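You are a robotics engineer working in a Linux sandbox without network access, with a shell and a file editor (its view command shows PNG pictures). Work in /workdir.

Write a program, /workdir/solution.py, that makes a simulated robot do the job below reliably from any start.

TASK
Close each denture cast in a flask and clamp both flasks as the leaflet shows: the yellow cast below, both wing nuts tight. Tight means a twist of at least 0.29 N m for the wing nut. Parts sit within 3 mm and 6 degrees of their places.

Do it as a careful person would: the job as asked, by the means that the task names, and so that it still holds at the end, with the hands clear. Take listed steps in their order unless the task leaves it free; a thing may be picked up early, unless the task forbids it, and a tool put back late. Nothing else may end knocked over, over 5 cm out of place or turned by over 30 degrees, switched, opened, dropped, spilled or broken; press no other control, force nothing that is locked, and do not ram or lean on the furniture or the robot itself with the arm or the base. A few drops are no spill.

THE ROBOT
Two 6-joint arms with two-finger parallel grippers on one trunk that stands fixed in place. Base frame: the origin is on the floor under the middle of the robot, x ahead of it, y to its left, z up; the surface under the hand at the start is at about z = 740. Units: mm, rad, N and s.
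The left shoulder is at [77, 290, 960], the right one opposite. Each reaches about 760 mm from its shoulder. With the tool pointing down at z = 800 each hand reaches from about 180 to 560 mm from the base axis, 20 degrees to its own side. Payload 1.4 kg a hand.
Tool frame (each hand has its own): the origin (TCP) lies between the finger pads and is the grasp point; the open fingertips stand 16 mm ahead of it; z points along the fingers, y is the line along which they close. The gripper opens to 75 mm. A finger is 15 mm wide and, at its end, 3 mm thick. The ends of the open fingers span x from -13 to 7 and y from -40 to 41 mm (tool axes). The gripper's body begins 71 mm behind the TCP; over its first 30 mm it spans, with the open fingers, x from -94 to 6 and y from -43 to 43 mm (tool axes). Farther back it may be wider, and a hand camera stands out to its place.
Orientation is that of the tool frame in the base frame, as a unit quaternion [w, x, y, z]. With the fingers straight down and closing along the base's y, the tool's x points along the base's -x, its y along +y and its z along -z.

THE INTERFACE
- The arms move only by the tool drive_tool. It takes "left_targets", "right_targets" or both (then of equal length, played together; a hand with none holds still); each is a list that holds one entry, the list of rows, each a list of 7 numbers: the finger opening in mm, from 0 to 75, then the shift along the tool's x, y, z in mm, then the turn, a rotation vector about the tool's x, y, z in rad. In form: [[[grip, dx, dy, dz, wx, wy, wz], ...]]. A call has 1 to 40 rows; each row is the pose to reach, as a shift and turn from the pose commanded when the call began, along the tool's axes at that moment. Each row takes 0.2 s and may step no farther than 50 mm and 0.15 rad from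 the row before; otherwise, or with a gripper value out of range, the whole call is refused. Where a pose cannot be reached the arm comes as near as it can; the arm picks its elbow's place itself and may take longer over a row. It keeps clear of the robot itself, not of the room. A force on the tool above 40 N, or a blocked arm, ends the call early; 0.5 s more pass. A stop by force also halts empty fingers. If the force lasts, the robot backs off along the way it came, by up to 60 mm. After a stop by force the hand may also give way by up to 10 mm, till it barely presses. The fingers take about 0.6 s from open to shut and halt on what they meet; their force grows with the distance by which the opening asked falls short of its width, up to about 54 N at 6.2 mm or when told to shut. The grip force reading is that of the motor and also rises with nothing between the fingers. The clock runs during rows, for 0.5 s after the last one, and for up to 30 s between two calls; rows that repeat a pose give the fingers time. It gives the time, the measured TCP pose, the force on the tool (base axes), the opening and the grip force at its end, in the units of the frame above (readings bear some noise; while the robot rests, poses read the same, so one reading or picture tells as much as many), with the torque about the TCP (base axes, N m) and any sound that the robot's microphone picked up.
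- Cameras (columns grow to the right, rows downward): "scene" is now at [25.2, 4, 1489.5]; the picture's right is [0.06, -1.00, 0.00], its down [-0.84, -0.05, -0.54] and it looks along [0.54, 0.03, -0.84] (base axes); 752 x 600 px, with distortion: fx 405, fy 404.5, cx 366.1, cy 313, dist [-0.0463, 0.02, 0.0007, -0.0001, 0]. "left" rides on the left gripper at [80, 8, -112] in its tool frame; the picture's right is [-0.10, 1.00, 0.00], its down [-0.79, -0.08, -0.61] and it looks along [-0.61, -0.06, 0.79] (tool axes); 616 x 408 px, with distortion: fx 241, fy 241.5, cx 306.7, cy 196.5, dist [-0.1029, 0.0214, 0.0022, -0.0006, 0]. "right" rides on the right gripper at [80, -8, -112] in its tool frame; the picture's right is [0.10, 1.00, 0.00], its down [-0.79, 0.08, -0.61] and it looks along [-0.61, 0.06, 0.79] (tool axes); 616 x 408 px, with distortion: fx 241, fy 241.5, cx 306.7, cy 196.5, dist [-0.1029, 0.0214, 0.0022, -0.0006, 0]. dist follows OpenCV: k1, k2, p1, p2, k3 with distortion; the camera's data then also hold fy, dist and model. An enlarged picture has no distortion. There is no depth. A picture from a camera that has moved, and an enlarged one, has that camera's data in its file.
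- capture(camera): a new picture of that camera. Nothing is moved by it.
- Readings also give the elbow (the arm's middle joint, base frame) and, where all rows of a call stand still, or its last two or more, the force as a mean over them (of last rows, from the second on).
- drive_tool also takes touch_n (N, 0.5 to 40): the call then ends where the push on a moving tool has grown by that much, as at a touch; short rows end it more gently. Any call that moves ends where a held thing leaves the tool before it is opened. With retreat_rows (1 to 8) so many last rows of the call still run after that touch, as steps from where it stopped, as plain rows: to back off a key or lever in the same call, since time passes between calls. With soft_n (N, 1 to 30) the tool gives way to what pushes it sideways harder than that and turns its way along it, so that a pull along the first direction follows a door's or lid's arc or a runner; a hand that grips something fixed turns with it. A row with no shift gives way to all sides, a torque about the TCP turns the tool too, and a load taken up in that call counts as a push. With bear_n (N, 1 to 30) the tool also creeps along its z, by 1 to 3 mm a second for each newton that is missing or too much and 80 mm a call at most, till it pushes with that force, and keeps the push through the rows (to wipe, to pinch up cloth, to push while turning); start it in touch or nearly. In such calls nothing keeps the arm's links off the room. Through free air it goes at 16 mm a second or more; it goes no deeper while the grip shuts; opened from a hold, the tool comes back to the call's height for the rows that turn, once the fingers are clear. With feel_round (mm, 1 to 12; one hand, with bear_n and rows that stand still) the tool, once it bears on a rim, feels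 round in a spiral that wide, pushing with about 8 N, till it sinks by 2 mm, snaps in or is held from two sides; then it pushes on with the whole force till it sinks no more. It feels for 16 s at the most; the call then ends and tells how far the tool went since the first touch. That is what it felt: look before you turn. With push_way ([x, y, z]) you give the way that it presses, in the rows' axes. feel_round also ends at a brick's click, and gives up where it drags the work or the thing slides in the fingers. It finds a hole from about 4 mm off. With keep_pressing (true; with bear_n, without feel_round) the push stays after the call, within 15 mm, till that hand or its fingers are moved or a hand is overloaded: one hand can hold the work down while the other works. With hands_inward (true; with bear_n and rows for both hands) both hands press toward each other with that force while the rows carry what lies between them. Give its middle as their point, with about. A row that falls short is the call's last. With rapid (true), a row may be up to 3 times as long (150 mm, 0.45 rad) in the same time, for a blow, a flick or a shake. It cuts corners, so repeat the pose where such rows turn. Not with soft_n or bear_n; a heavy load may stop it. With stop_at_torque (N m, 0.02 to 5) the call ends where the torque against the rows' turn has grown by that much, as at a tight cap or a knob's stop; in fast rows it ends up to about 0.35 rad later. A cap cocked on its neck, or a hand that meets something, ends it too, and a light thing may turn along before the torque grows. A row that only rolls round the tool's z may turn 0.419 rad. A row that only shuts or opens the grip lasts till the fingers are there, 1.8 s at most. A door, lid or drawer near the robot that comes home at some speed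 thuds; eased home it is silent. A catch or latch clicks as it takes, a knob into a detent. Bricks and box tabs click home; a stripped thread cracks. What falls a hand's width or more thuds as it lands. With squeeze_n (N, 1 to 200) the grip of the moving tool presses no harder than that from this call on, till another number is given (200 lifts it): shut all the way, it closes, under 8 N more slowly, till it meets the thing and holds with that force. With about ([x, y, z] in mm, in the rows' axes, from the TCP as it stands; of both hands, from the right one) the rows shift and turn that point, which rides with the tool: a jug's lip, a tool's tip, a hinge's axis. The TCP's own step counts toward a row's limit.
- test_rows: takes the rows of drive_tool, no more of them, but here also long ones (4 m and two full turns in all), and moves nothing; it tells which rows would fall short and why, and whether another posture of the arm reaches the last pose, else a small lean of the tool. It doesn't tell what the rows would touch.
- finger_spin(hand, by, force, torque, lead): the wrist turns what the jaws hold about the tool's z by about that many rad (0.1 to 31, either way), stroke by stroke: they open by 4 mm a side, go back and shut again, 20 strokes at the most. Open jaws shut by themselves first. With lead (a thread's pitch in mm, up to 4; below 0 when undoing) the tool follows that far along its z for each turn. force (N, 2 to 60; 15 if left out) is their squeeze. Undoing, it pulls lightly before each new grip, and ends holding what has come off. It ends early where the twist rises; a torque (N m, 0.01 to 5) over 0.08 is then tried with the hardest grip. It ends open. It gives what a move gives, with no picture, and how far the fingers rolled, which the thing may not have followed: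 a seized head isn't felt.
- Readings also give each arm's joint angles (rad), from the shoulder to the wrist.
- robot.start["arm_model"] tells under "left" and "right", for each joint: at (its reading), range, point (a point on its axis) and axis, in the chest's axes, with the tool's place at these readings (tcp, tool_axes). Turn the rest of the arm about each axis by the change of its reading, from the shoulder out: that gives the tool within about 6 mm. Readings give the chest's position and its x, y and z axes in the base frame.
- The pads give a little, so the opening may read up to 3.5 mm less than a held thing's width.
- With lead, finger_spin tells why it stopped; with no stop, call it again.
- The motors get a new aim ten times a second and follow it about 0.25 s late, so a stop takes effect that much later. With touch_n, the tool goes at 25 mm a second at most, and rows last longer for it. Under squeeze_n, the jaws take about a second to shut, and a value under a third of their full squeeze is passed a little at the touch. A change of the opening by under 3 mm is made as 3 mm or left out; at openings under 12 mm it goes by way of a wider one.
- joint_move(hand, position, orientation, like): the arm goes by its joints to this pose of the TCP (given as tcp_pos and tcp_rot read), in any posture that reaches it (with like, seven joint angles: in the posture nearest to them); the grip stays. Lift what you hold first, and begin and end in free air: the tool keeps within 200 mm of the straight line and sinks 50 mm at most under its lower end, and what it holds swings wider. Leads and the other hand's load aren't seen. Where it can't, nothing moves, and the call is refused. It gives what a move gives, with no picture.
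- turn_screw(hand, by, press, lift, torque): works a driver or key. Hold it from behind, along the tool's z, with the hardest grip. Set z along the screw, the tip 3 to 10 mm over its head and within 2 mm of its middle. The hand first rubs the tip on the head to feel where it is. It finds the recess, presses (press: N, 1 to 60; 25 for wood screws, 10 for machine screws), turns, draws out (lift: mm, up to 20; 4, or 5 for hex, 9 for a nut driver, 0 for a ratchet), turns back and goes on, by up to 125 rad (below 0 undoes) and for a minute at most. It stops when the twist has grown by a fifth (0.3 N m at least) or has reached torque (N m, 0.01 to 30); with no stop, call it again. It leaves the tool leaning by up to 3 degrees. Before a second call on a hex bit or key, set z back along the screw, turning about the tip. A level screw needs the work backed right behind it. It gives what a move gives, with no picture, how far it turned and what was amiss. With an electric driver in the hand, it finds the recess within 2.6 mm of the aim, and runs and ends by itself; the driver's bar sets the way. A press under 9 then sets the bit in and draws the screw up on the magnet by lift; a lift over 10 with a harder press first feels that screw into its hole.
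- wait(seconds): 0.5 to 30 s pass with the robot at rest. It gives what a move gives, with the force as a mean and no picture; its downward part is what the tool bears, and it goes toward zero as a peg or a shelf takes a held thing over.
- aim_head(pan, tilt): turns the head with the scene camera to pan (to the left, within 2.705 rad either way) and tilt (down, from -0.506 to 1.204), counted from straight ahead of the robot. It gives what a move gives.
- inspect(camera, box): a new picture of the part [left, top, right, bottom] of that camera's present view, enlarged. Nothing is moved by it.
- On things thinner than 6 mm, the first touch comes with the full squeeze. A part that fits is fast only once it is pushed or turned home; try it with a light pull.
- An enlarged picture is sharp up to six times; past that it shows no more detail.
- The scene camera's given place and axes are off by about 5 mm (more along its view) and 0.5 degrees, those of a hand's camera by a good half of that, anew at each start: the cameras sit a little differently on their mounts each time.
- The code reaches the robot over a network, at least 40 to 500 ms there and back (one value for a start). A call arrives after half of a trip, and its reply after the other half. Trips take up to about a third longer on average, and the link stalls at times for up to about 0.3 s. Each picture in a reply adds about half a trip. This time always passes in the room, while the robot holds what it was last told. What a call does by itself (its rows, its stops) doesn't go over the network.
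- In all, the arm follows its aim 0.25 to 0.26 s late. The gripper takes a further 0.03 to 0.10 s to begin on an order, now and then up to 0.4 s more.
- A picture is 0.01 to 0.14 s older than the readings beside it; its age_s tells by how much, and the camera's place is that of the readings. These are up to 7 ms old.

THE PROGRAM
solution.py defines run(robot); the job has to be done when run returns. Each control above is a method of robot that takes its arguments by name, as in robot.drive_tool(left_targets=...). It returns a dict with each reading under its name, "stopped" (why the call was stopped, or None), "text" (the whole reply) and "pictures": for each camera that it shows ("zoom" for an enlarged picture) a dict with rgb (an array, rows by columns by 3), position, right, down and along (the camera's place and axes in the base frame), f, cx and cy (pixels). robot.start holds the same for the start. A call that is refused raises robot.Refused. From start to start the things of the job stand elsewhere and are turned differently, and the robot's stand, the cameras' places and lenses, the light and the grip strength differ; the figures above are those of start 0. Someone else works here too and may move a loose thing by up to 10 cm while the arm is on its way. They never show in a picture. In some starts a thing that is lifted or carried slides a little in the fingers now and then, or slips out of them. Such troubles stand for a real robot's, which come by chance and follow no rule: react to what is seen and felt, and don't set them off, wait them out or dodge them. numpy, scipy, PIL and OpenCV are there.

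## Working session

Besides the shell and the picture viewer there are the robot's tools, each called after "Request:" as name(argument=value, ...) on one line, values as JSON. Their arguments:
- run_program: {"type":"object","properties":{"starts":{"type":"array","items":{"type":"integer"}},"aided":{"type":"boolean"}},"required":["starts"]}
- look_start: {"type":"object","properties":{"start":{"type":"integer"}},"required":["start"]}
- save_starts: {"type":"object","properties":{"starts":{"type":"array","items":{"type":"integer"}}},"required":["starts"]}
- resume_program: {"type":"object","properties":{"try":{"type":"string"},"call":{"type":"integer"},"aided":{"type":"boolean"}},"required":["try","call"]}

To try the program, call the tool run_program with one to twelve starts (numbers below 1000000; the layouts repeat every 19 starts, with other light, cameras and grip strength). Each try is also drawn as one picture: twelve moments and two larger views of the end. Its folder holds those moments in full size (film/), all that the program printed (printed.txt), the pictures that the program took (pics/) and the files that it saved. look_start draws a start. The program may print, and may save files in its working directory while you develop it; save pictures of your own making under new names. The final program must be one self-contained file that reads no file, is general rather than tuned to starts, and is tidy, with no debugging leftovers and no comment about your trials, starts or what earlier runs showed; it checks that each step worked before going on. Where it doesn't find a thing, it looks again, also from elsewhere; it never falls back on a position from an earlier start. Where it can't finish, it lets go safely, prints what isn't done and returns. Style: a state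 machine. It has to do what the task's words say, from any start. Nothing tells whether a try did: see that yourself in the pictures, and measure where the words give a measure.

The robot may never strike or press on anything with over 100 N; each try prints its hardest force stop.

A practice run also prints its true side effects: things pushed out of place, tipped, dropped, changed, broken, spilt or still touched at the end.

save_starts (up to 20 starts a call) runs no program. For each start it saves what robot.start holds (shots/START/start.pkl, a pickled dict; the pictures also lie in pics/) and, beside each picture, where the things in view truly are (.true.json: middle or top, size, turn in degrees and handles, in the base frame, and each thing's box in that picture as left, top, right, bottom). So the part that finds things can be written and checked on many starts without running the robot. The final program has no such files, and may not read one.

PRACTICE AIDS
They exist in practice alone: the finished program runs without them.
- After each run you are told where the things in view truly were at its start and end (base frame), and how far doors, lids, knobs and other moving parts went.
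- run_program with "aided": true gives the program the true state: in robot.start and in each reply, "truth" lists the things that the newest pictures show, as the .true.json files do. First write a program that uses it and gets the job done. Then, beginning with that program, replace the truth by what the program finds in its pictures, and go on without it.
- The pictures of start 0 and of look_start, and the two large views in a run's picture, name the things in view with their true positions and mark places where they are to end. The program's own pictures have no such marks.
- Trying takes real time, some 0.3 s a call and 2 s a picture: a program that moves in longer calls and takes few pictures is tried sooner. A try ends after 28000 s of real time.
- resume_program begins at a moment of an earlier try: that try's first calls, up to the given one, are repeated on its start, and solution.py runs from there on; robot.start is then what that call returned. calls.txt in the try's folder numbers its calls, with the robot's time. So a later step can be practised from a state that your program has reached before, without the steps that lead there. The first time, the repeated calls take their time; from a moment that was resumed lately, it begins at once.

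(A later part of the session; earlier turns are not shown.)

```bash
cd /workdir/dev; cat geo.py mdl.py parts.py
```

```text
"""Packs two denture flasks and clamps them.  Units: mm, rad, N, s."""
import itertools
import math

import cv2
import numpy as np
from scipy import ndimage
from scipy.sparse.csgraph import dijkstra
from scipy.spatial import ConvexHull, cKDTree
from scipy.spatial.transform import Rotation

# ---------------------------------------------------------------- poses

TABLE = 740.0
UP = np.array([0.0, 0.0, 1.0])
rad = math.radians
norm = np.linalg.norm


def rot(vector):
    return cv2.Rodrigues(np.asarray(vector, float))[0]


def rotvec(R):
    skew = np.array([R[2, 1] - R[1, 2], R[0, 2] - R[2, 0], R[1, 0] - R[0, 1]]) / 2
    sine, cosine = norm(skew), (np.trace(R) - 1) / 2
    if sine < 1e-6:
        return skew if cosine > 0 else cv2.Rodrigues(np.ascontiguousarray(R))[0].ravel()
    return skew * math.atan2(sine, cosine) / sine


def rot_x(a):
    c, s = math.cos(a), math.sin(a)
    return np.array([[1, 0, 0], [0, c, -s], [0, s, c]])


def rot_y(a):
    c, s = math.cos(a), math.sin(a)
    return np.array([[c, 0, s], [0, 1, 0], [-s, 0, c]])


def rot_z(a):
    c, s = math.cos(a), math.sin(a)
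    return np.array([[c, -s, 0], [s, c, 0], [0, 0, 1]])


def pose(R=None, p=(0, 0, 0)):
    T = np.eye(4)
    if R is not None:
        T[:3, :3] = R
    T[:3, 3] = p
    return T


def shift(x=0.0, y=0.0, z=0.0):
    return pose(None, (x, y, z))


def flat(x, y, yaw, z=TABLE):
    return pose(rot_z(yaw), (x, y, z))


def inv(T):
    return pose(T[:3, :3].T, -T[:3, :3].T @ T[:3, 3])


def apply(T, points):
    return np.asarray(points, float) @ T[:3, :3].T + T[:3, 3]


def nudged(T, step):
    """T shifted by step[:3] and turned about its own origin by step[3:], along the outer axes."""
    return pose(rot(step[3:]) @ T[:3, :3], T[:3, 3] + step[:3])


def gap(T, start):
    """The step that nudges start onto T."""
    return np.concatenate([T[:3, 3] - start[:3, 3], rotvec(T[:3, :3] @ start[:3, :3].T)])


def yaw_of(T):
    return math.atan2(T[1, 0] - T[0, 1], T[0, 0] + T[1, 1])


def tilt_of(T):
    return math.acos(np.clip(T[2, 2], -1, 1))


def wrap(a, period=2 * math.pi):
    return (a + period / 2) % period - period / 2


def unit(v):
    return v / np.maximum(norm(v, axis=-1, keepdims=True), 1e-9)


DBG = {'n': 0}  #DBG
np.set_printoptions(linewidth=200, suppress=True, precision=1, floatmode='fixed')  #DBG
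def log(*a):  #DBG
    import time  #DBG
    t = DBG.setdefault('t0', time.time())  #DBG
    f = DBG.get('f') or DBG.setdefault('f', open('log.txt', 'w', buffering=1))  #DBG
    print(f"{time.time() - t:4.0f} c{DBG.get('calls', 0)}", *[round(x, 2) if isinstance(x, float) else x for x in a], file=f)  #DBG
def deg(g): return g * [1, 1, 1, 57.3, 57.3, 57.3]  #DBG
from geo import *
# ---------------------------------------------------------------- shapes

BENCH = (205, 205, 205)
BRASS = (184, 158, 95)
PLASTER = (198, 192, 187)
SLATE = (96, 107, 122)
STEEL = (155, 156, 160)
RED = (195, 84, 82)
GREEN = (80, 138, 95)
GUM = (205, 102, 116)
TOOTH = (232, 222, 208)
YELLOW = (205, 180, 112)
BLUE = (122, 150, 180)
BLACK = (55, 53, 56)


class Shape:
    """Flat faces with colours, and the edges between them."""

    def __init__(self):
        self.faces, self.colours, self.edges, self.sides, self.creased = [], [], [], [], []

    def loft(self, loops, colours, smooth=(), mute=(), faceted=False):
        """Skins anticlockwise loops that follow a profile outward, up and inward again.

        Smooth loops show only as outlines, mute ones never; faceted shows the seams as well.
        """
        first, n = len(self.faces), len(loops[0])
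        bands = len(loops) - 1
        closed = np.allclose(loops[0], loops[-1])
        for k in range(bands):
            low, high = loops[k], loops[k + 1]
            for i in range(n):
                j = (i + 1) % n
                self.faces.append([low[i], low[j], high[j], high[i]])
                self.colours.append(colours[k] if isinstance(colours, list) else colours)
                self._edge(low[j], high[j], first + k * n + i, first + k * n + j, faceted)
                if (k or closed) and k not in mute:
                    self._edge(low[i], low[j], first + (k - 1) % bands * n + i, first + k * n + i,
                               k not in smooth)
        return self

    def _edge(self, a, b, face, other, creased):
        self.edges.append([a, b])
        self.sides.append([face, other])
        self.creased.append(creased)

    def finish(self, spacing=3.0):
        self.faces, self.colours = np.array(self.faces, float), np.array(self.colours, float)
        self.edges, sides = np.array(self.edges, float), np.array(self.sides)
        self.normals = unit(np.cross(self.faces[:, 2] - self.faces[:, 0], self.faces[:, 3] - self.faces[:, 1]))
        span = self.edges[:, 1] - self.edges[:, 0]
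        length = norm(span, axis=1)
        bend = (self.normals[sides[:, 0]] * self.normals[sides[:, 1]]).sum(1)
        repaint = (self.colours[sides[:, 0]] != self.colours[sides[:, 1]]).any(1)
        count = np.where((length > 0.8) & ((bend < 0.999) | repaint), np.ceil(length / spacing), 0).astype(int)
        self.on_edge = np.repeat(np.arange(len(count)), count)
        self.at = np.concatenate([(np.arange(c) + 0.5) / max(c, 1) for c in count])
        self.points = self.edges[self.on_edge, 0] + self.at[:, None] * span[self.on_edge]
        self.ways = unit(span)[self.on_edge]
        self.weights = (length / np.maximum(count, 1) / spacing)[self.on_edge]
        self.between = sides[self.on_edge]
        self.crease = np.array(self.creased)[self.on_edge]
        corners = self.faces.reshape(-1, 3)
        self.low, self.high = corners.min(0), corners.max(0)
        self.middle = (self.low + self.high) / 2
        self.radius = norm(corners - self.middle, axis=1).max()
        self.hull = Hull(corners)
        self.cloud = thinned(np.vstack([spread_over(face) for face in self.faces]), 4)
        return self


class Hull:
    """The convex hull of some points."""

    def __init__(self, points):
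        points = np.array(points, float)
        hull = ConvexHull(points)
        self.corners = points[hull.vertices]
        normals = np.unique(hull.equations[:, :3].round(2), axis=0)
        self.normals = np.vstack([unit(normals[::1 + len(normals) // 40]), np.eye(3), -np.eye(3)])
        self.offsets = (self.corners @ self.normals.T).max(0)

    def distance(self, points, most=60.0):
        """A lower bound of the distance to the nearest of the points; below 0 if that lies inside."""
        near = points[((points < self.offsets[-6:-3] + most) & (points > -self.offsets[-3:] - most)).all(1)]
        return float((near @ self.normals.T - self.offsets).max(1).min(initial=most))


def spread_over(face):
    a, b, c, d = face
    u = np.linspace(0, 1, 2 + int(max(norm(b - a), norm(c - d)) / 2.5))[:, None, None]
    v = np.linspace(0, 1, 2 + int(max(norm(d - a), norm(c - b)) / 2.5))[:, None]
    return ((1 - v) * (a + u * (b - a)) + v * (d + u * (c - d))).reshape(-1, 3)


def thinned(points, cell):
    return points[np.unique(np.floor(points / cell) @ (1e6, 1e3, 1), return_index=True)[1]]


def level(xy, z):
    return np.column_stack([xy, np.full(len(xy), float(z))])


def hub(loop):
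    return np.tile(loop.mean(0), (len(loop), 1))


def circle(radius, z, x=0.0, y=0.0, n=16):
    a = np.arange(n) * 2 * math.pi / n
    return level(np.column_stack([x + radius * np.cos(a), y + radius * np.sin(a)]), z)


def mirrored(half):
    """A polygon from its right half, listed from front to back."""
    half = np.array(half, float)
    return np.vstack([half, half[::-1][half[::-1, 0] > 0] * [-1, 1]])


def outline(corners, z, grow=0.0, rounding=0.0):
    """A convex polygon grown outward, with its corners rounded, as a loop at height z."""
    corners = np.array(corners, float)
    way = unit(np.roll(corners, -1, 0) - corners)
    after = np.column_stack([way[:, 1], -way[:, 0]])
    before = np.roll(after, 1, 0)
    mitre = (before + after) / (1 + (before * after).sum(1))[:, None]
    if not rounding:
        return level(corners + grow * mitre, z)
    radius = max(rounding + grow, 0.5)
    centre = corners + (grow - radius) * mitre
    arcs = [centre + radius * way for way in (before, unit(before + after), after)]
    return level(np.stack(arcs, 1).reshape(-1, 2), z)


def rectangle(half_x, half_y):
    return [(half_x, -half_y), (half_x, half_y), (-half_x, half_y), (-half_x, -half_y)]


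def solid(shape, loops, colour, **options):
    return shape.loft([hub(loops[0])] + loops + [hub(loops[-1])], colour, **options)


def tube(shape, loops, colour, **options):
    return shape.loft(loops + loops[:1], colour, **options)


from mdl import *
# Each part stands on z = 0.  The flask's flat back faces +y, and the posts stand on the x axis.

FLASK = mirrored([(15.9, -43.7), (35.8, -30.8), (47.7, 0.1), (47.7, 26.5), (38.1, 40.8)])
CAST = mirrored([(0, -30.4), (20.4, -23), (33.6, 13.2), (25.5, 28.4)])
POSTS = (-68.0, 68.0)
POST_TOP = 196.0


def flask(z, grow=0.0):
    return outline(FLASK, z, grow, 8.7)


def clamp_shape():
    shape = solid(Shape(), [outline(rectangle(85.8, 55.5), z, 0, 11.2) for z in (0, 13.4)], SLATE)
    shape.loft([flask(13.4, 6.2), flask(17.4, 6.2), flask(17.4, 3.6), flask(14.1, 0.9), flask(13.4, 0.9)], SLATE)
    for x in POSTS:
        solid(shape, [circle(4.85, 13.4, x), circle(4.85, 192.3, x), circle(4.1, 192.3, x), circle(4.1, 195.6, x)],
              STEEL, mute=(3,))
    return shape.finish()


def bottom_shape():
    loops = [flask(0), flask(21.8), flask(21.8, -4.1), flask(26.7, -5.8), flask(26.7, -7.1), flask(12.5, -7.1)]
    return solid(Shape(), loops, [BRASS] * 6 + [PLASTER]).finish()


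def ring_shape():
    return tube(Shape(), [flask(0), flask(31.8), flask(31.8, -3.75), flask(0, -3.75)], BRASS).finish()


def lid_shape():
    window = np.clip(flask(0)[:, :2], (-29, -16), (29, 16))
    shape = tube(Shape(), [flask(0, -4.6), flask(5.2, -3.9), flask(5.2), flask(10.5), level(window, 10.5),
                           level(window, 5.2)], BRASS)
    return solid(shape, [outline(rectangle(7, 16), z) for z in (5.2, 10.5)], BRASS).finish()


def bar_shape(width, height, rounding, colour):
    shape = solid(Shape(), [outline(rectangle(83, width / 2), z, 0, rounding) for z in (0, height)], colour)
    for x in POSTS:
        shape.loft([circle(r, height + 0.05, x) for r in (6.7, 5.7, 0)], [colour, tuple(0.35 * np.array(colour))])
    return shape.finish()


def spring_shape():
    loops = [circle(r, z) for r, z in ((8.6, 0), (10.1, 2), (10.1, 28), (8.6, 30), (8.1, 30), (6.6, 28), (6.6, 0))]
    colours = [GREEN] * 4 + [(48, 88, 58), (36, 70, 44), GREEN]
    return tube(Shape(), loops, colours, smooth=(0, 1, 2, 3, 4, 6)).finish(1.5)


def nut_shape():
    shape = tube(Shape(), [circle(9.9, 0), circle(9.9, 12.2), circle(5.25, 12.2), circle(5.25, 0)],
                 [STEEL, STEEL, (90, 90, 90), STEEL])
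    x, z = np.array([(9.5, 0.5), (17.2, 5.9), (23.7, 17), (22, 22.8), (15.4, 22.2), (8.7, 11.6)]).T
    for sign in (1, -1):
        solid(shape, [np.column_stack([sign * x, np.full(6, sign * y), z]) for y in (1.8, -1.8)], STEEL, smooth=(1, 2))
    return shape.finish(1.5)


def arch(t):
    """A point of the row of teeth, with the ways along and across it."""
    along = unit(np.array([25.3 * math.cos(t), 46.9 * math.sin(t), 0]))
    return np.array([25.3 * math.sin(t), 24.9 - 46.9 * math.cos(t), 0]), along, np.cross(UP, along)


def cast_shape(colour):
    tiers = [outline(CAST, z, grow, 4) for z, grow in ((0, 0), (9.9, 0), (9.9, -1.2), (11.7, -1.2))]
    shape = solid(Shape(), tiers, colour)
    section = circle(1, 0, n=10)
    gum = [point + np.outer(6.55 * section[:, 0], across) + np.outer(13.8 + 6.3 * section[:, 1], UP)
           for point, _, across in map(arch, np.linspace(-1.6, 1.6, 15))]
    solid(shape, gum, GUM, smooth=range(2, 15))
    palate = np.array([arch(t)[0][:2] for t in np.linspace(-1.38, 1.38, 7)])
    solid(shape, [level(palate, 12), level(palate, 19)], GUM)
    teeth = [(0.16, 4.5, 2.4, 23.2), (0.41, 3.5, 2.4, 23.2), (0.64, 4, 3.3, 23.2), (0.84, 3.6, 4.1, 21.7),
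             (1.03, 3.6, 4.1, 21.7), (1.23, 4.5, 5, 21.7), (1.42, 4.5, 5, 21.7)]
    for t, length, width, height in teeth:
        for point, along, across in (arch(t), arch(-t)):
            frame = pose(np.column_stack([length * along, width * across, 4.1 * UP]), point + height * UP)
            crown = [apply(frame, circle(r, z, n=8)) for r, z in ((0.85, -0.7), (1.04, 0), (0.9, 0.6), (0.5, 1))]
            solid(shape, crown, TOOTH, smooth=range(9))
    return shape.finish()


def finger_shape(sign):
    """A finger in the tool's frame, its pad on y = 0."""
    sections = [(-62, -90, 4, 24, 16), (-48, -66, 4, 24, 14), (-38, -46.3, 4.1, 18.8, 10.6), (-14.1, -28.8, 7.6, 6.3, 5),
                (13.3, -9.9, 7, 1.7, 2.6), (16, -5, 4.7, 1.8, 1.8)]
    loops = [level(np.array([(back, 0), (front, 0), (front, sign * thick), (back, sign * thin)][::sign]), z)
             for z, back, front, thick, thin in sections]
    return solid(Shape(), loops, BLACK, smooth=range(9)).finish(1.5)


SHAPES = {'clamp': clamp_shape(), 'bottom': bottom_shape(), 'ring': ring_shape(), 'lid': lid_shape(),
          'yellow cast': cast_shape(YELLOW), 'blue cast': cast_shape(BLUE), 'plate': bar_shape(48, 9.7, 10, STEEL),
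          'yoke': bar_shape(25.8, 11.6, 8.5, RED), 'spring': spring_shape(), 'nut': nut_shape()}
FINGERS = {sign: finger_shape(sign) for sign in (1, -1)}
```

```bash
cd /workdir/dev; cat vis.py arm.py
```

```text
from parts import *
# ---------------------------------------------------------------- fitting shapes to pictures

# Brightness and two colour contrasts, from relative changes of red, green and blue.
CONTRAST = np.array([[0.35, 0.45, 0.2], [1.2, 0.0, -1.2], [-0.9, 1.8, -0.9]]).T


class Frame:
    """A pose, and the bodies that move with it."""

    def __init__(self, T, riders=()):
        self.T, self.riders = T, list(riders)

    def move(self, T):
        for rider in self.riders:
            rider.move(T @ inv(self.T) @ rider.T)
        self.T = T


class Body(Frame):
    """A shape at a pose."""

    def __init__(self, kind, T, shape=None):
        super().__init__(T)
        self.kind, self.shape = kind, shape or SHAPES[kind]

    @property
    def middle(self):
        return apply(self.T, self.shape.middle)

    @property
    def cloud(self):
        return apply(self.T, self.shape.cloud)


def stated_pose(picture):
    u, _, v = np.linalg.svd(np.column_stack([picture['right'], picture['down'], picture['along']]))
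    return pose(u @ v, picture['position'])


class View:
    """A picture free of distortion, from a camera frame with x right, y down and z along."""

    def __init__(self, picture, camera=None):
        self.f, self.centre = picture['f'], np.array([picture['cx'], picture['cy']])
        rgb = picture['rgb']
        if picture.get('dist') is not None:
            lens = np.array([[self.f, 0, self.centre[0]], [0, picture['fy'], self.centre[1]], [0, 0, 1]])
            ideal = lens.copy()
            ideal[1, 1] = self.f
            rgb = cv2.undistort(rgb, lens, np.asarray(picture['dist']), None, ideal)
        self.rgb = cv2.GaussianBlur(rgb.astype(np.float32), (0, 0), 0.7)
        self.size = np.array(rgb.shape[1::-1])
        self.camera = camera or Frame(stated_pose(picture))
        self.bench, self.pyramid = np.array(BENCH), {}

    @property
    def T(self):
        return self.camera.T

    def gradients(self, scale):
        """The contrasts across columns and across rows, in the picture shrunk by that scale."""
        if scale not in self.pyramid:
            small = cv2.resize(self.rgb, None, fx=1 / scale, fy=1 / scale, interpolation=cv2.INTER_AREA)
            small = np.pad(cv2.GaussianBlur(small, (0, 0), 0.6), ((1, 1), (1, 1), (0, 0)), 'edge')
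            self.pyramid[scale] = np.stack([contrast(small[1:-1, 2:], small[1:-1, :-2]),
                                            contrast(small[2:, 1:-1], small[:-2, 1:-1])], 2).astype(np.float32)
        return self.pyramid[scale]

    def pixels(self, local):
        return self.centre + self.f * local[..., :2] / np.maximum(local[..., 2:], 1.0)

    def project(self, points):
        return self.pixels(apply(inv(self.T), points))

    def rays(self, pixels):
        xy = (np.asarray(pixels, float) - self.centre) / self.f
        return np.concatenate([xy, np.ones(xy.shape[:-1] + (1,))], -1)

    def on_level(self, pixels, z):
        rays = self.rays(pixels) @ self.T[:3, :3].T
        return self.T[:3, 3] + rays * ((z - self.T[2, 3]) / np.minimum(rays[..., 2:], -1e-3))

    def sample(self, pixels):
        grid = pixels.astype(np.float32)
        return cv2.remap(self.rgb, grid[..., 0], grid[..., 1], cv2.INTER_LINEAR, borderMode=cv2.BORDER_REPLICATE)

    def shows(self, pixels, border=4):
        return ((pixels > border) & (pixels < self.size - border - 1)).all(-1)


def shaded(body):
    upward = body.shape.normals @ body.T[2, :3]
    light = np.where(upward > 0, 0.55 + 0.45 * upward, 0.55 + 0.2 * upward)[:, None]
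    colours = body.shape.colours
    peak = colours.max(1, keepdims=True)
    return peak * light * (colours / peak) ** (1.2 - 0.2 * light)


def trace(view, bodies, pixels):
    """Depth and colour of the nearest face at each pixel; the bench where there is none."""
    rays = view.rays(pixels).astype(np.float32)
    nearness, colour = np.zeros(len(rays)), np.tile(np.array(BENCH, float) * 0.9, (len(rays), 1))
    to_camera = inv(view.T)
    for body in bodies:
        T = to_camera @ body.T
        middle = apply(T, body.shape.middle)
        near = np.flatnonzero(norm(np.cross(unit(rays), middle), axis=1) < body.shape.radius)
        if not len(near):
            continue
        faces, normals = apply(T, body.shape.faces), body.shape.normals @ T[:3, :3].T
        offset = (faces[:, 0] * normals).sum(1)
        front = np.flatnonzero(offset < -1e-6)
        if not len(front):
            continue
        faces = faces[front]
        walls = np.cross(faces, np.roll(faces, -1, 1) - faces).astype(np.float32)
        some = rays[near]
        inside = some @ walls[:, 0].T <= 1e-3
        for k in range(1, 4):
            inside &= some @ walls[:, k].T <= 1e-3
        inverse = (some @ (normals[front] / offset[front, None]).astype(np.float32).T) * inside
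        face = inverse.argmax(1)
        best = inverse[np.arange(len(near)), face]
        nearer = best > nearness[near]
        nearness[near[nearer]] = best[nearer]
        colour[near[nearer]] = shaded(body)[front[face[nearer]]]
    return 1 / np.maximum(nearness, 1e-9), colour


def contrast(a, b):
    return (2 * (a - b) / (a + b + 30)) @ CONTRAST


class Edges:
    """The points of a body's edges that a view should show, and the contrast across each."""

    def __init__(self, view, body, others=(), most=600):
        shape, T = body.shape, inv(view.T) @ body.T
        facing = ((inv(T)[:3, 3] - shape.faces[:, 0]) * shape.normals).sum(1) > 0
        a, b = facing[shape.between].T
        local = apply(T, shape.points)
        pixels = view.pixels(local)
        index = np.flatnonzero(np.where(shape.crease, a | b, a != b) & (local[:, 2] > 25) & view.shows(pixels))
        if len(index) > most:
            index = index[np.linspace(0, len(index) - 1, most).astype(int)]
        local, pixels = local[index], pixels[index]
        along = view.pixels(local + shape.ways[index] @ T[:3, :3].T) - pixels
        across = unit(along[:, ::-1] * [1, -1])
        depth, colour = trace(view, [body] + [other for other in others if other is not body],
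                              np.vstack([pixels + across, pixels - across]))
        n = len(index)
        slack = 1.5 + 5 * local[:, 2] / view.f
        expected = contrast(colour[:n], colour[n:])
        seen = (abs(np.minimum(depth[:n], depth[n:]) - local[:, 2]) < slack) & (norm(expected, axis=1) > 0.12)
        self.view, self.body = view, body
        self.index, self.across, self.expected = index[seen], across[seen], expected[seen]
        self.points = shape.points[self.index]
        stretch = norm(along, axis=1) * local[:, 2] / view.f
        boldness = np.clip(norm(expected, axis=1) / 0.4, 0.3, 1)
        self.weights = (shape.weights[index] * np.minimum(stretch, 1) * boldness)[seen]

    def __len__(self):
        return len(self.index)

    def pixels(self):
        return self.view.project(apply(self.body.T, self.points))

    def profile(self, reach, stride=1.0):
        """How well, and how steeply, the picture shows each edge at offsets across it."""
        offsets = np.arange(-reach - 1, reach + 2) * stride
        line = self.pixels()[:, None] + offsets[None, :, None] * self.across[:, None]
        along = self.across[:, None, ::-1] * [1.5, -1.5]
        rgb = (self.view.sample(line - along) + self.view.sample(line) + self.view.sample(line + along)) / 3
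        seen = contrast(rgb[:, 2:], rgb[:, :-2])
        quality, match = self.agreement(seen)
        return quality, match * (rgb[:, 2:] + rgb[:, :-2]).sum(2)

    def agreement(self, seen):
        size = norm(self.expected, axis=1)[:, None].astype(np.float32)
        match = np.einsum('nkc,nc->nk', seen, self.expected.astype(np.float32)) / size
        miss = np.sqrt(np.maximum(np.einsum('nkc,nkc->nk', seen, seen) - match ** 2, 0))
        good = np.maximum(match - 0.5 * miss, 0)
        return good / (good + 0.04 + 0.1 * size), match

    def motion(self, owner):
        """How each pixel moves with a step of the body or of the camera."""
        world, pixels = apply(self.body.T, self.points), self.pixels()
        steps = np.eye(6) * np.array([1, 1, 1, 0.01, 0.01, 0.01]) * (-1 if owner is self.view.camera else 1)
        moved = [world + step[:3] + np.cross(step[3:], world - owner.T[:3, 3]) for step in steps]
        return np.stack([(self.view.project(points) - pixels) / abs(step.sum())
                         for points, step in zip(moved, steps)], 2)

    def score(self, pixels, scale):
        """The summed match of the edges for each of many placings (points x placings x 2)."""
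        field = self.view.gradients(scale)
        cells = np.clip((pixels + 0.5) / scale, 0, np.array(field.shape[1::-1]) - 1).astype(int)
        both = field[cells[..., 1], cells[..., 0]]
        seen = np.einsum('nkac,na->nkc', both, self.across.astype(np.float32))
        return self.weights @ self.agreement(seen)[0]

    def find(self, reach):
        """Looks for each edge within reach pixels; sets found (pixels), offset and quality."""
        quality, slope = self.profile(reach + 1)
        peak = (slope[:, 1:-1] >= slope[:, :-2]) & (slope[:, 1:-1] > slope[:, 2:])
        offsets = np.arange(-reach, reach + 1)
        best = (quality[:, 1:-1] * peak * np.exp(-0.5 * (offsets / reach) ** 2)).argmax(1)
        rows = np.arange(len(best))
        a, b, c = slope[rows, best], slope[rows, best + 1], slope[rows, best + 2]
        self.offset = offsets[best] + np.clip(0.5 * (a - c) / np.minimum(a - 2 * b + c, -1e-6), -0.5, 0.5)
        self.quality = np.clip(2.5 * quality[rows, best + 1] - 0.3, 0, 1) * peak[rows, best]
        self.found = self.pixels() + self.offset[:, None] * self.across

    def slopes(self, owners):
        """The edges' misses in pixels, and their change with a step of each owner that moves them."""
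        view, world = self.view, apply(self.body.T, self.points)
        local = apply(inv(view.T), world)
        miss = ((view.pixels(local) - self.found) * self.across).sum(1)
        sideways = view.f * self.across / local[:, 2:]
        pull = np.column_stack([sideways, -(sideways * local[:, :2]).sum(1) / local[:, 2]]) @ view.T[:3, :3].T
        return miss, {owner: np.hstack([pull, np.cross(world - owner.T[:3, 3], pull)]) * (-1 if owner is view.camera else 1)
                      for owner in owners if owner in (self.body, view.camera) or self.body in owner.riders}

    def support(self, within=1.5):
        """The share of the edges that the picture shows where they should be."""
        if len(self) < 3:
            return 0.0
        self.find(3)
        hit = self.quality * np.exp(-0.5 * (self.offset / within) ** 2)
        return float(hit @ self.weights / self.weights.sum())


def information(spread):
    """From the spreads of x, y, z (mm) and of the turns about them (degrees)."""
    return np.diag(1 / (np.array(spread, float) * [1, 1, 1, rad(1), rad(1), rad(1)]) ** 2)


def refine(pairs, priors, scene, reaches=(6, 3, 3), most=400):
    """Fits the poses of the bodies and cameras in priors {owner: (pose, information)} to the pictures.

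    Returns the information of the fit, in the order of priors.
    """
    slot = {owner: slice(6 * k, 6 * k + 6) for k, owner in enumerate(priors)}
    for reach in reaches:
        groups = [edges for edges in (Edges(view, body, scene, most) for view, body in pairs) if len(edges) > 2]
        for edges in groups:
            edges.find(reach)
        for tolerance in (reach / 2, reach / 3, reach / 4):
            H, g = np.zeros((6 * len(slot),) * 2), np.zeros(6 * len(slot))
            for owner, (T, info) in priors.items():
                H[slot[owner], slot[owner]] += info
                g[slot[owner]] += info @ gap(owner.T, T)
            for edges in groups:
                miss, slopes = edges.slopes(priors)
                weight = 0.3 * edges.quality * edges.weights / (1 + (miss / tolerance) ** 2)
                for owner, J in slopes.items():
                    g[slot[owner]] += J.T @ (weight * miss)
                    for other, K in slopes.items():
                        H[slot[owner], slot[other]] += J.T @ (weight[:, None] * K)
            step = -np.linalg.solve(H, g)
            for owner in priors:
                owner.move(nudged(owner.T, step[slot[owner]]))
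    return H


def sweep(pairs, owner, info, scene, tries=1200, most=160):
    """Moves a body or camera to the best match of edges within its spread, coarse to fine."""
    share = max(30, most // len(pairs))
    groups = [edges for edges in (Edges(view, body, scene, 2 * share) for view, body in pairs) if len(edges) > 2]
    if not groups:
        return 0.0
    motions = [edges.motion(owner) for edges in groups]
    starts = [edges.pixels() for edges in groups]
    J = np.concatenate(motions).reshape(-1, 6)
    effect = J.T @ J / len(J)
    blur = math.sqrt(np.trace(effect @ np.linalg.inv(info)))
    scale = int(2 ** np.clip(round(math.log2(max(blur, 1) / 4)), 0, 3))
    chance = np.random.default_rng(0)
    steps = chance.standard_normal((tries, 6)) @ np.linalg.cholesky(np.linalg.inv(info)).T
    steps[0] = 0
    total = sum(edges.weights.sum() for edges in groups)
    for fineness in [scale] + [scale >> k for k in range(4) if scale >> k] + [0.5]:
        score = sum(edges.score(start[:, None] + (motion @ steps.T).transpose(0, 2, 1), max(fineness, 1))
                    for edges, start, motion in zip(groups, starts, motions)) / total
        score -= 0.004 * ((steps @ info) * steps).sum(1)
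        best = steps[np.argsort(-score)[:12]]
        jitter = np.linalg.cholesky(np.linalg.inv(2 * info + effect / (0.6 * fineness) ** 2)).T
        steps = np.vstack([best, np.repeat(best, 30, 0) + chance.standard_normal((360, 6)) @ jitter])
    owner.move(nudged(owner.T, best[0]))
    return float(score.max())


def support(pairs, scene):
    """The share of the visible edges that are where they should be, and how many are visible."""
    groups = [Edges(view, body, scene) for view, body in pairs]
    total = sum(edges.weights.sum() for edges in groups)
    return sum(edges.support() * edges.weights.sum() for edges in groups) / max(total, 1e-6), total


from vis import *
# ---------------------------------------------------------------- arms

DOWN = np.diag([-1.0, 1.0, -1.0])
WRIST_TO_TCP = np.array([44.0, 0.0, 166.3])
LOWEST = np.array([-2.3, -1.3, 0.45, -1.535, -1.535, -2.058])
HIGHEST = np.array([2.3, 2.05, 3.05, 1.535, 1.535, 2.058])
STIFFNESS = np.array([80.0, 80.0, 80.0, 10.0, 10.0, 10.0])
FRICTION = np.array([7.5, 27.0, 19.0, 19.0, 20.0, 16.0]) / 1000
PRELOAD = np.array([5.0, 0.0, 0.0, 8.0, 8.0, 7.0]) / 1000
SCATTER = np.array([1.8, 3.5, 3.0, 3.0, 2.0, 2.0]) / 1000
WEIGHT = {'bottom': 5.4, 'ring': 2.9, 'lid': 4.0, 'yellow cast': 1.2, 'blue cast': 1.2, 'plate': 5.5, 'yoke': 3.5}
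# Spreads of an arm's errors: its joints' zeros, its base, its tool, and what changes with posture.
ARM_ERRORS = np.array([0.022] * 6 + [4.5] * 3 + [0.012] * 3 + [1.0] * 3 + [0.004] * 3 + [1.3, 1.3, 0.8] + [0.003] * 3)


def links(side, q):
    """Where shoulder, elbow, forearm's end and wrist are, and the tool's pose."""
    swing, pitch = rot_z(q[0]), rot_y(q[1] + q[2] + q[3] - math.pi)
    shoulder = np.array([60.0, 300.0 * side, 960.0]) + 20 * swing[:, 0]
    elbow = shoulder + swing @ rot_y(q[1]) @ (0, 0, 264)
    forearm = elbow + swing @ rot_y(q[1] + q[2] - math.pi / 2) @ (245, 0, 60)
    wrist = forearm - 74 * swing @ pitch[:, 2]
    R = swing @ pitch @ rot_x(q[4]) @ rot_z(q[5]) @ DOWN
    return np.array([shoulder, elbow, forearm, wrist]), pose(R, wrist + R @ WRIST_TO_TCP)


def forward(side, q):
    return links(side, q)[1]


def inverse(side, T):
    """The joint angles for a tool pose, or None if it is too far."""
    x, y, z = T[:3, 3] - T[:3, :3] @ WRIST_TO_TCP - (60, 300 * side, 960)
    swing = math.atan2(y, x)
    M = rot_z(-swing) @ T[:3, :3] @ DOWN
    pitch = math.atan2(M[0, 2], M[2, 2])
    r, z = math.hypot(x, y) - 20 + 74 * math.sin(pitch), z + 74 * math.cos(pitch)
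    upper, lower = 264, math.hypot(245, 60)
    cosine = (r * r + z * z - upper ** 2 - lower ** 2) / (2 * upper * lower)
    if abs(cosine) > 1:
        return None
    bend = math.acos(cosine)
    lean = math.atan2(r, z) - math.atan2(lower * math.sin(bend), upper + lower * cosine)
    elbow = bend + math.atan2(60, 245)
    return np.array([swing, lean, elbow, wrap(pitch + math.pi - lean - elbow), math.asin(np.clip(-M[1, 2], -1, 1)),
                     math.atan2(M[1, 0], M[1, 1])])


def jacobian(side, q):
    T = forward(side, q)
    return np.column_stack([gap(forward(side, q + step), T) for step in 1e-5 * np.eye(6)]) / 1e-5


def leeway(q):
    """How far the joints are from their limits, with room left to overcome friction."""
    return -9.0 if q is None else float((np.minimum(q - LOWEST, HIGHEST - q) - FRICTION).min())


class Arm:
    """An arm's readings, what is known of its errors and friction, and what it holds."""

    def __init__(self, name, start):
        self.name, self.side = name, 1 if name == 'left' else -1
        self.errors, self.doubt = np.zeros(len(ARM_ERRORS)), np.diag(ARM_ERRORS ** 2)
        self.q = None
        self.read(start)
        self.aim, self.grip = self.q.copy(), 75.0
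        self.mount = inv(forward(self.side, self.q)) @ stated_pose(start['pictures'][name])
        self.friction, self.sag, self.load_sag = FRICTION.copy(), np.zeros(6), np.zeros(6)
        self.held, self.hold = None, None

    def read(self, reply):
        angles = reply[self.name + '_joint angles']
        q = np.array([-self.side * angles[0], angles[1], angles[3], angles[4],
                      self.side * (angles[5] - math.pi / 2), self.side * angles[6]])
        J = jacobian(self.side, q)[:3]
        miss = reply[self.name + '_tcp_pos'] - forward(self.side, q)[:3, 3]
        q += J.T @ np.linalg.solve(J @ J.T + 2e4 * np.eye(3), miss)
        if self.q is not None:
            travel = norm(q - self.q)
            keep = np.ones(len(ARM_ERRORS))
            keep[18:] = math.exp(-travel / 1.5 - 0.05 * min(travel / 0.01, 1))
            self.errors *= keep
            self.doubt = self.doubt * np.outer(keep, keep) + np.diag((1 - keep ** 2) * ARM_ERRORS ** 2)
        self.q, self.opening = q, reply[self.name + '_opening']
        self.force = np.array(reply[self.name + '_ft_force'])
        self.torque = np.array(reply[self.name + '_wrist_torque'])

    def frames(self, errors):
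        base = shift(60, 300 * self.side, 960)
        return nudged(base, errors[6:12]) @ inv(base), nudged(np.eye(4), errors[12:18])

    def tool(self, q=None, errors=None):
        """Where the tool truly is at these readings."""
        errors = self.errors if errors is None else errors
        base, tip = self.frames(errors)
        return nudged(base @ forward(self.side, (self.q if q is None else q) + errors[:6]) @ tip, errors[18:])

    def joints(self, T):
        """The readings at which the tool truly has this pose, or None."""
        base, tip = self.frames(self.errors)
        q = inverse(self.side, inv(base) @ nudged(T, -self.errors[18:]) @ inv(tip))
        return None if q is None else q - self.errors[:6]

    def nearest(self, T):
        """Readings for a pose, with the fingers tipped outward as little as the reach demands; or None."""
        axis = np.cross(self.outward(T[:3, 3]), UP)
        tipped = (self.joints(nudged(T, np.r_[0, 0, 0, rad(pitch) * axis])) for pitch in np.arange(0, 12, 0.5))
        return next((q for q in tipped if q is not None and q[3] < HIGHEST[3] - 0.03 and q[2] > LOWEST[2] + 0.2), None)

    def outward(self, point):
        return unit((point - np.array([60, 300 * self.side, 0])) * (1, 1, 0))

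    def camera(self, q=None):
        """The hand camera's pose, its covariance, and how it depends on the arm's errors."""
        T = self.tool(q) @ self.mount
        J = np.column_stack([gap(self.tool(q, self.errors + step) @ self.mount, T) / step.sum()
                             for step in np.diag(0.01 * ARM_ERRORS)])
        return T, J @ self.doubt @ J.T, J

    def learn(self, T, covariance):
        """Takes in the camera's pose as fitted to a picture, with camera() as the prior."""
        _, before, J = self.camera()
        gain = self.doubt @ J.T @ np.linalg.inv(before)
        for _ in range(2):
            self.errors += gain @ gap(T, self.tool() @ self.mount)
        self.doubt -= gain @ (before - covariance) @ gain.T

    def motion(self, point, q=None):
        """How a point that rides with the tool shifts, and how the tool turns, with each joint."""
        q = self.q if q is None else q
        J = jacobian(self.side, q + self.errors[:6])
        J[:3] += np.cross(J[3:].T, point - self.tool(q)[:3, 3]).T
        return J

    def strain(self, force, point, q=None):
        """How far the commands must lead the joints for the tool to exert a force."""
        return self.motion(point, q)[:3].T @ force / 1000 / STIFFNESS

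    def neutral(self, q):
        """The command that holds the arm and its load at these readings."""
        if not self.held:
            return q + self.sag
        middle = apply(self.tool(q) @ self.hold, self.held.shape.middle)
        return q + self.sag + self.load_sag + self.strain(WEIGHT.get(self.held.kind, 0) * UP, middle, q)

    def aims(self, path):
        """The commands that make the joints follow a path of readings in spite of friction."""
        steps = np.diff(np.vstack([self.q, path]), axis=0)
        return np.array([self.neutral(q) for q in path]) + self.friction * np.sign(steps) * (abs(steps) > 1e-5)

    def adapt(self, start, path):
        """Learns sag and friction from where a free move has ended."""
        before = np.vstack([start, path])[-4:][0]
        way = np.sign(path[-1] - before) * (abs(path[-1] - before) > 0.002)
        miss = np.clip(path[-1] - self.q, -0.015, 0.015)
        sag = self.load_sag if self.held else self.sag
        sag[:] = np.clip(sag + 0.35 * miss * abs(way), -0.06, 0.06)
        self.friction = np.clip(self.friction + 0.2 * miss * way, 0.5 * FRICTION, 1.6 * FRICTION)


class Stopped(Exception):
    """A move ended early."""


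class Drive:
    """Sends joint paths to the robot as rows."""

    def __init__(self, robot):
        self.robot = robot
        self.arms = [Arm(name, robot.start) for name in ('left', 'right')]
        for arm in self.arms:
            self.anchor(arm)

    def note(self, reply):
        for arm in self.arms:
            arm.read(reply)
        return reply

    def anchor(self, arm):
        """Makes the commanded pose known, by commanding the pose that the arm has."""
        arm.aim = np.clip(arm.neutral(arm.q), LOWEST, HIGHEST)
        T = forward(arm.side, arm.aim)
        self.note(self.robot.joint_move(hand=arm.name, position=T[:3, 3].tolist(),
                                        orientation=np.roll(Rotation.from_matrix(T[:3, :3]).as_quat(), 1).tolist()))

    def send(self, aims, **options):
        """Plays the commands {arm: joint angles}, one a row, or more rows where a step is too long."""
        arms = list(aims)
        count = max(len(aims[arm]) for arm in arms)
        last, steps = np.array([arm.aim for arm in arms]), []
        for k in range(count):
            goal = np.clip([aims[arm][min(k, len(aims[arm]) - 1)] for arm in arms], LOWEST, HIGHEST)
            gaps = np.array([gap(forward(arm.side, a), forward(arm.side, b)) for arm, a, b in zip(arms, goal, last)])
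            n = 1 + int(max(norm(gaps[:, :3], axis=1).max() / 44, norm(gaps[:, 3:], axis=1).max() / 0.12))
            steps += list(np.linspace(last, goal, n + 1)[1:])
            last = goal
        while steps:
            origins = [inv(forward(arm.side, arm.aim)) for arm in arms]
            rows = []
            while steps and len(rows) < 40 and not (rows and norm(np.array(rows[-1])[:, 4:], axis=1).max() > 1.8):
                last = steps.pop(0)
                rows.append([[float(arm.grip), *gap(origin @ forward(arm.side, q), np.eye(4)).tolist()]
                             for arm, origin, q in zip(arms, origins, last)])
            targets = {arm.name + '_targets': [[row[k] for row in rows]] for k, arm in enumerate(arms)}
            reply = self.note(self.robot.drive_tool(**targets, **options))
            DBG['reply'] = reply  #DBG
            for arm, q in zip(arms, last):
                arm.aim = q
            if reply['stopped']:
                for arm in arms:
                    self.anchor(arm)
                raise Stopped(reply['stopped'])

    def follow(self, paths, free=True):
        """Moves the arms along {arm: readings, one a row} and rests them there."""
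        aims, starts = {}, {arm: arm.q for arm in paths}
        for arm, path in paths.items():
            moving = arm.aims(path)
            aims[arm] = np.vstack([moving, moving[-1], arm.neutral(path[-1]) + PRELOAD])
            still = abs(path - arm.q).max(0) < 4e-4
            aims[arm][:, still] = arm.aim[still]
        self.send(aims)
        for arm, path in paths.items():
            log(f'  f {arm.name[0]} n{len(path)}', (arm.q - path[-1]) * 1000, 'mm', gap(arm.tool(), arm.tool(path[-1]))[:3], arm.held and arm.held.kind, arm.force)  #DBG
            if free:
                arm.adapt(starts[arm], path)

    def grip(self, arms, opening, squeeze=200):
        for arm in arms:
            arm.grip = opening
        self.send({arm: [arm.aim] for arm in arms}, squeeze_n=squeeze)

    def relax(self, arms):
        self.send({arm: [arm.neutral(arm.q)] for arm in arms})


def eased(length, stride):
    """Shares of a way, one a row, that start and end gently."""
    count = int(length / stride + 2 * min(math.sqrt(length / stride), 1.5)) + 1
    speed = np.minimum(np.minimum(np.arange(1, count + 1), np.arange(count, 0, -1)), 3.0)
    return np.cumsum(speed) / speed.sum()


def swing(arm, start, goal):
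    """A path that is straight in the joints."""
    a, b = forward(arm.side, start), forward(arm.side, goal)
    step = gap(b, a)
    length = max(norm(step[:3]) / 40, norm(step[3:]) / 0.11, abs(goal - start).max() / 0.11)
    return start + np.outer(eased(length, 1), goal - start)


def straight(arm, T, stride=15.0):
    """A path that is straight for the tool, as far as the arm reaches."""
    start = arm.tool()
    step, path = gap(T, start), [arm.q]
    for share in eased(norm(step[:3]) + 200 * norm(step[3:]), stride):
        q = arm.nearest(nudged(start, share * step))
        path.append(path[-1] if q is None else np.clip(q, LOWEST, HIGHEST))
    return np.array(path[1:])


def correction(J, miss, weights):
    """The step of as few joints as pays that removes a miss; J tells what each joint does to it."""
    best, least = np.zeros(6), norm(weights @ miss) ** 2 - 1
    for choice in itertools.product((False, True), repeat=6):
        chosen = np.flatnonzero(choice)
        if len(chosen):
            A = weights @ J[:, chosen]
            step = np.linalg.solve(A.T @ A + 100 * np.eye(len(chosen)), A.T @ weights @ miss)
            cost = norm(weights @ miss - A @ step) ** 2 + norm(A * SCATTER[chosen]) ** 2
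            if cost < least:
                best, least = np.zeros(6), cost
                best[chosen] = step
    return best
```

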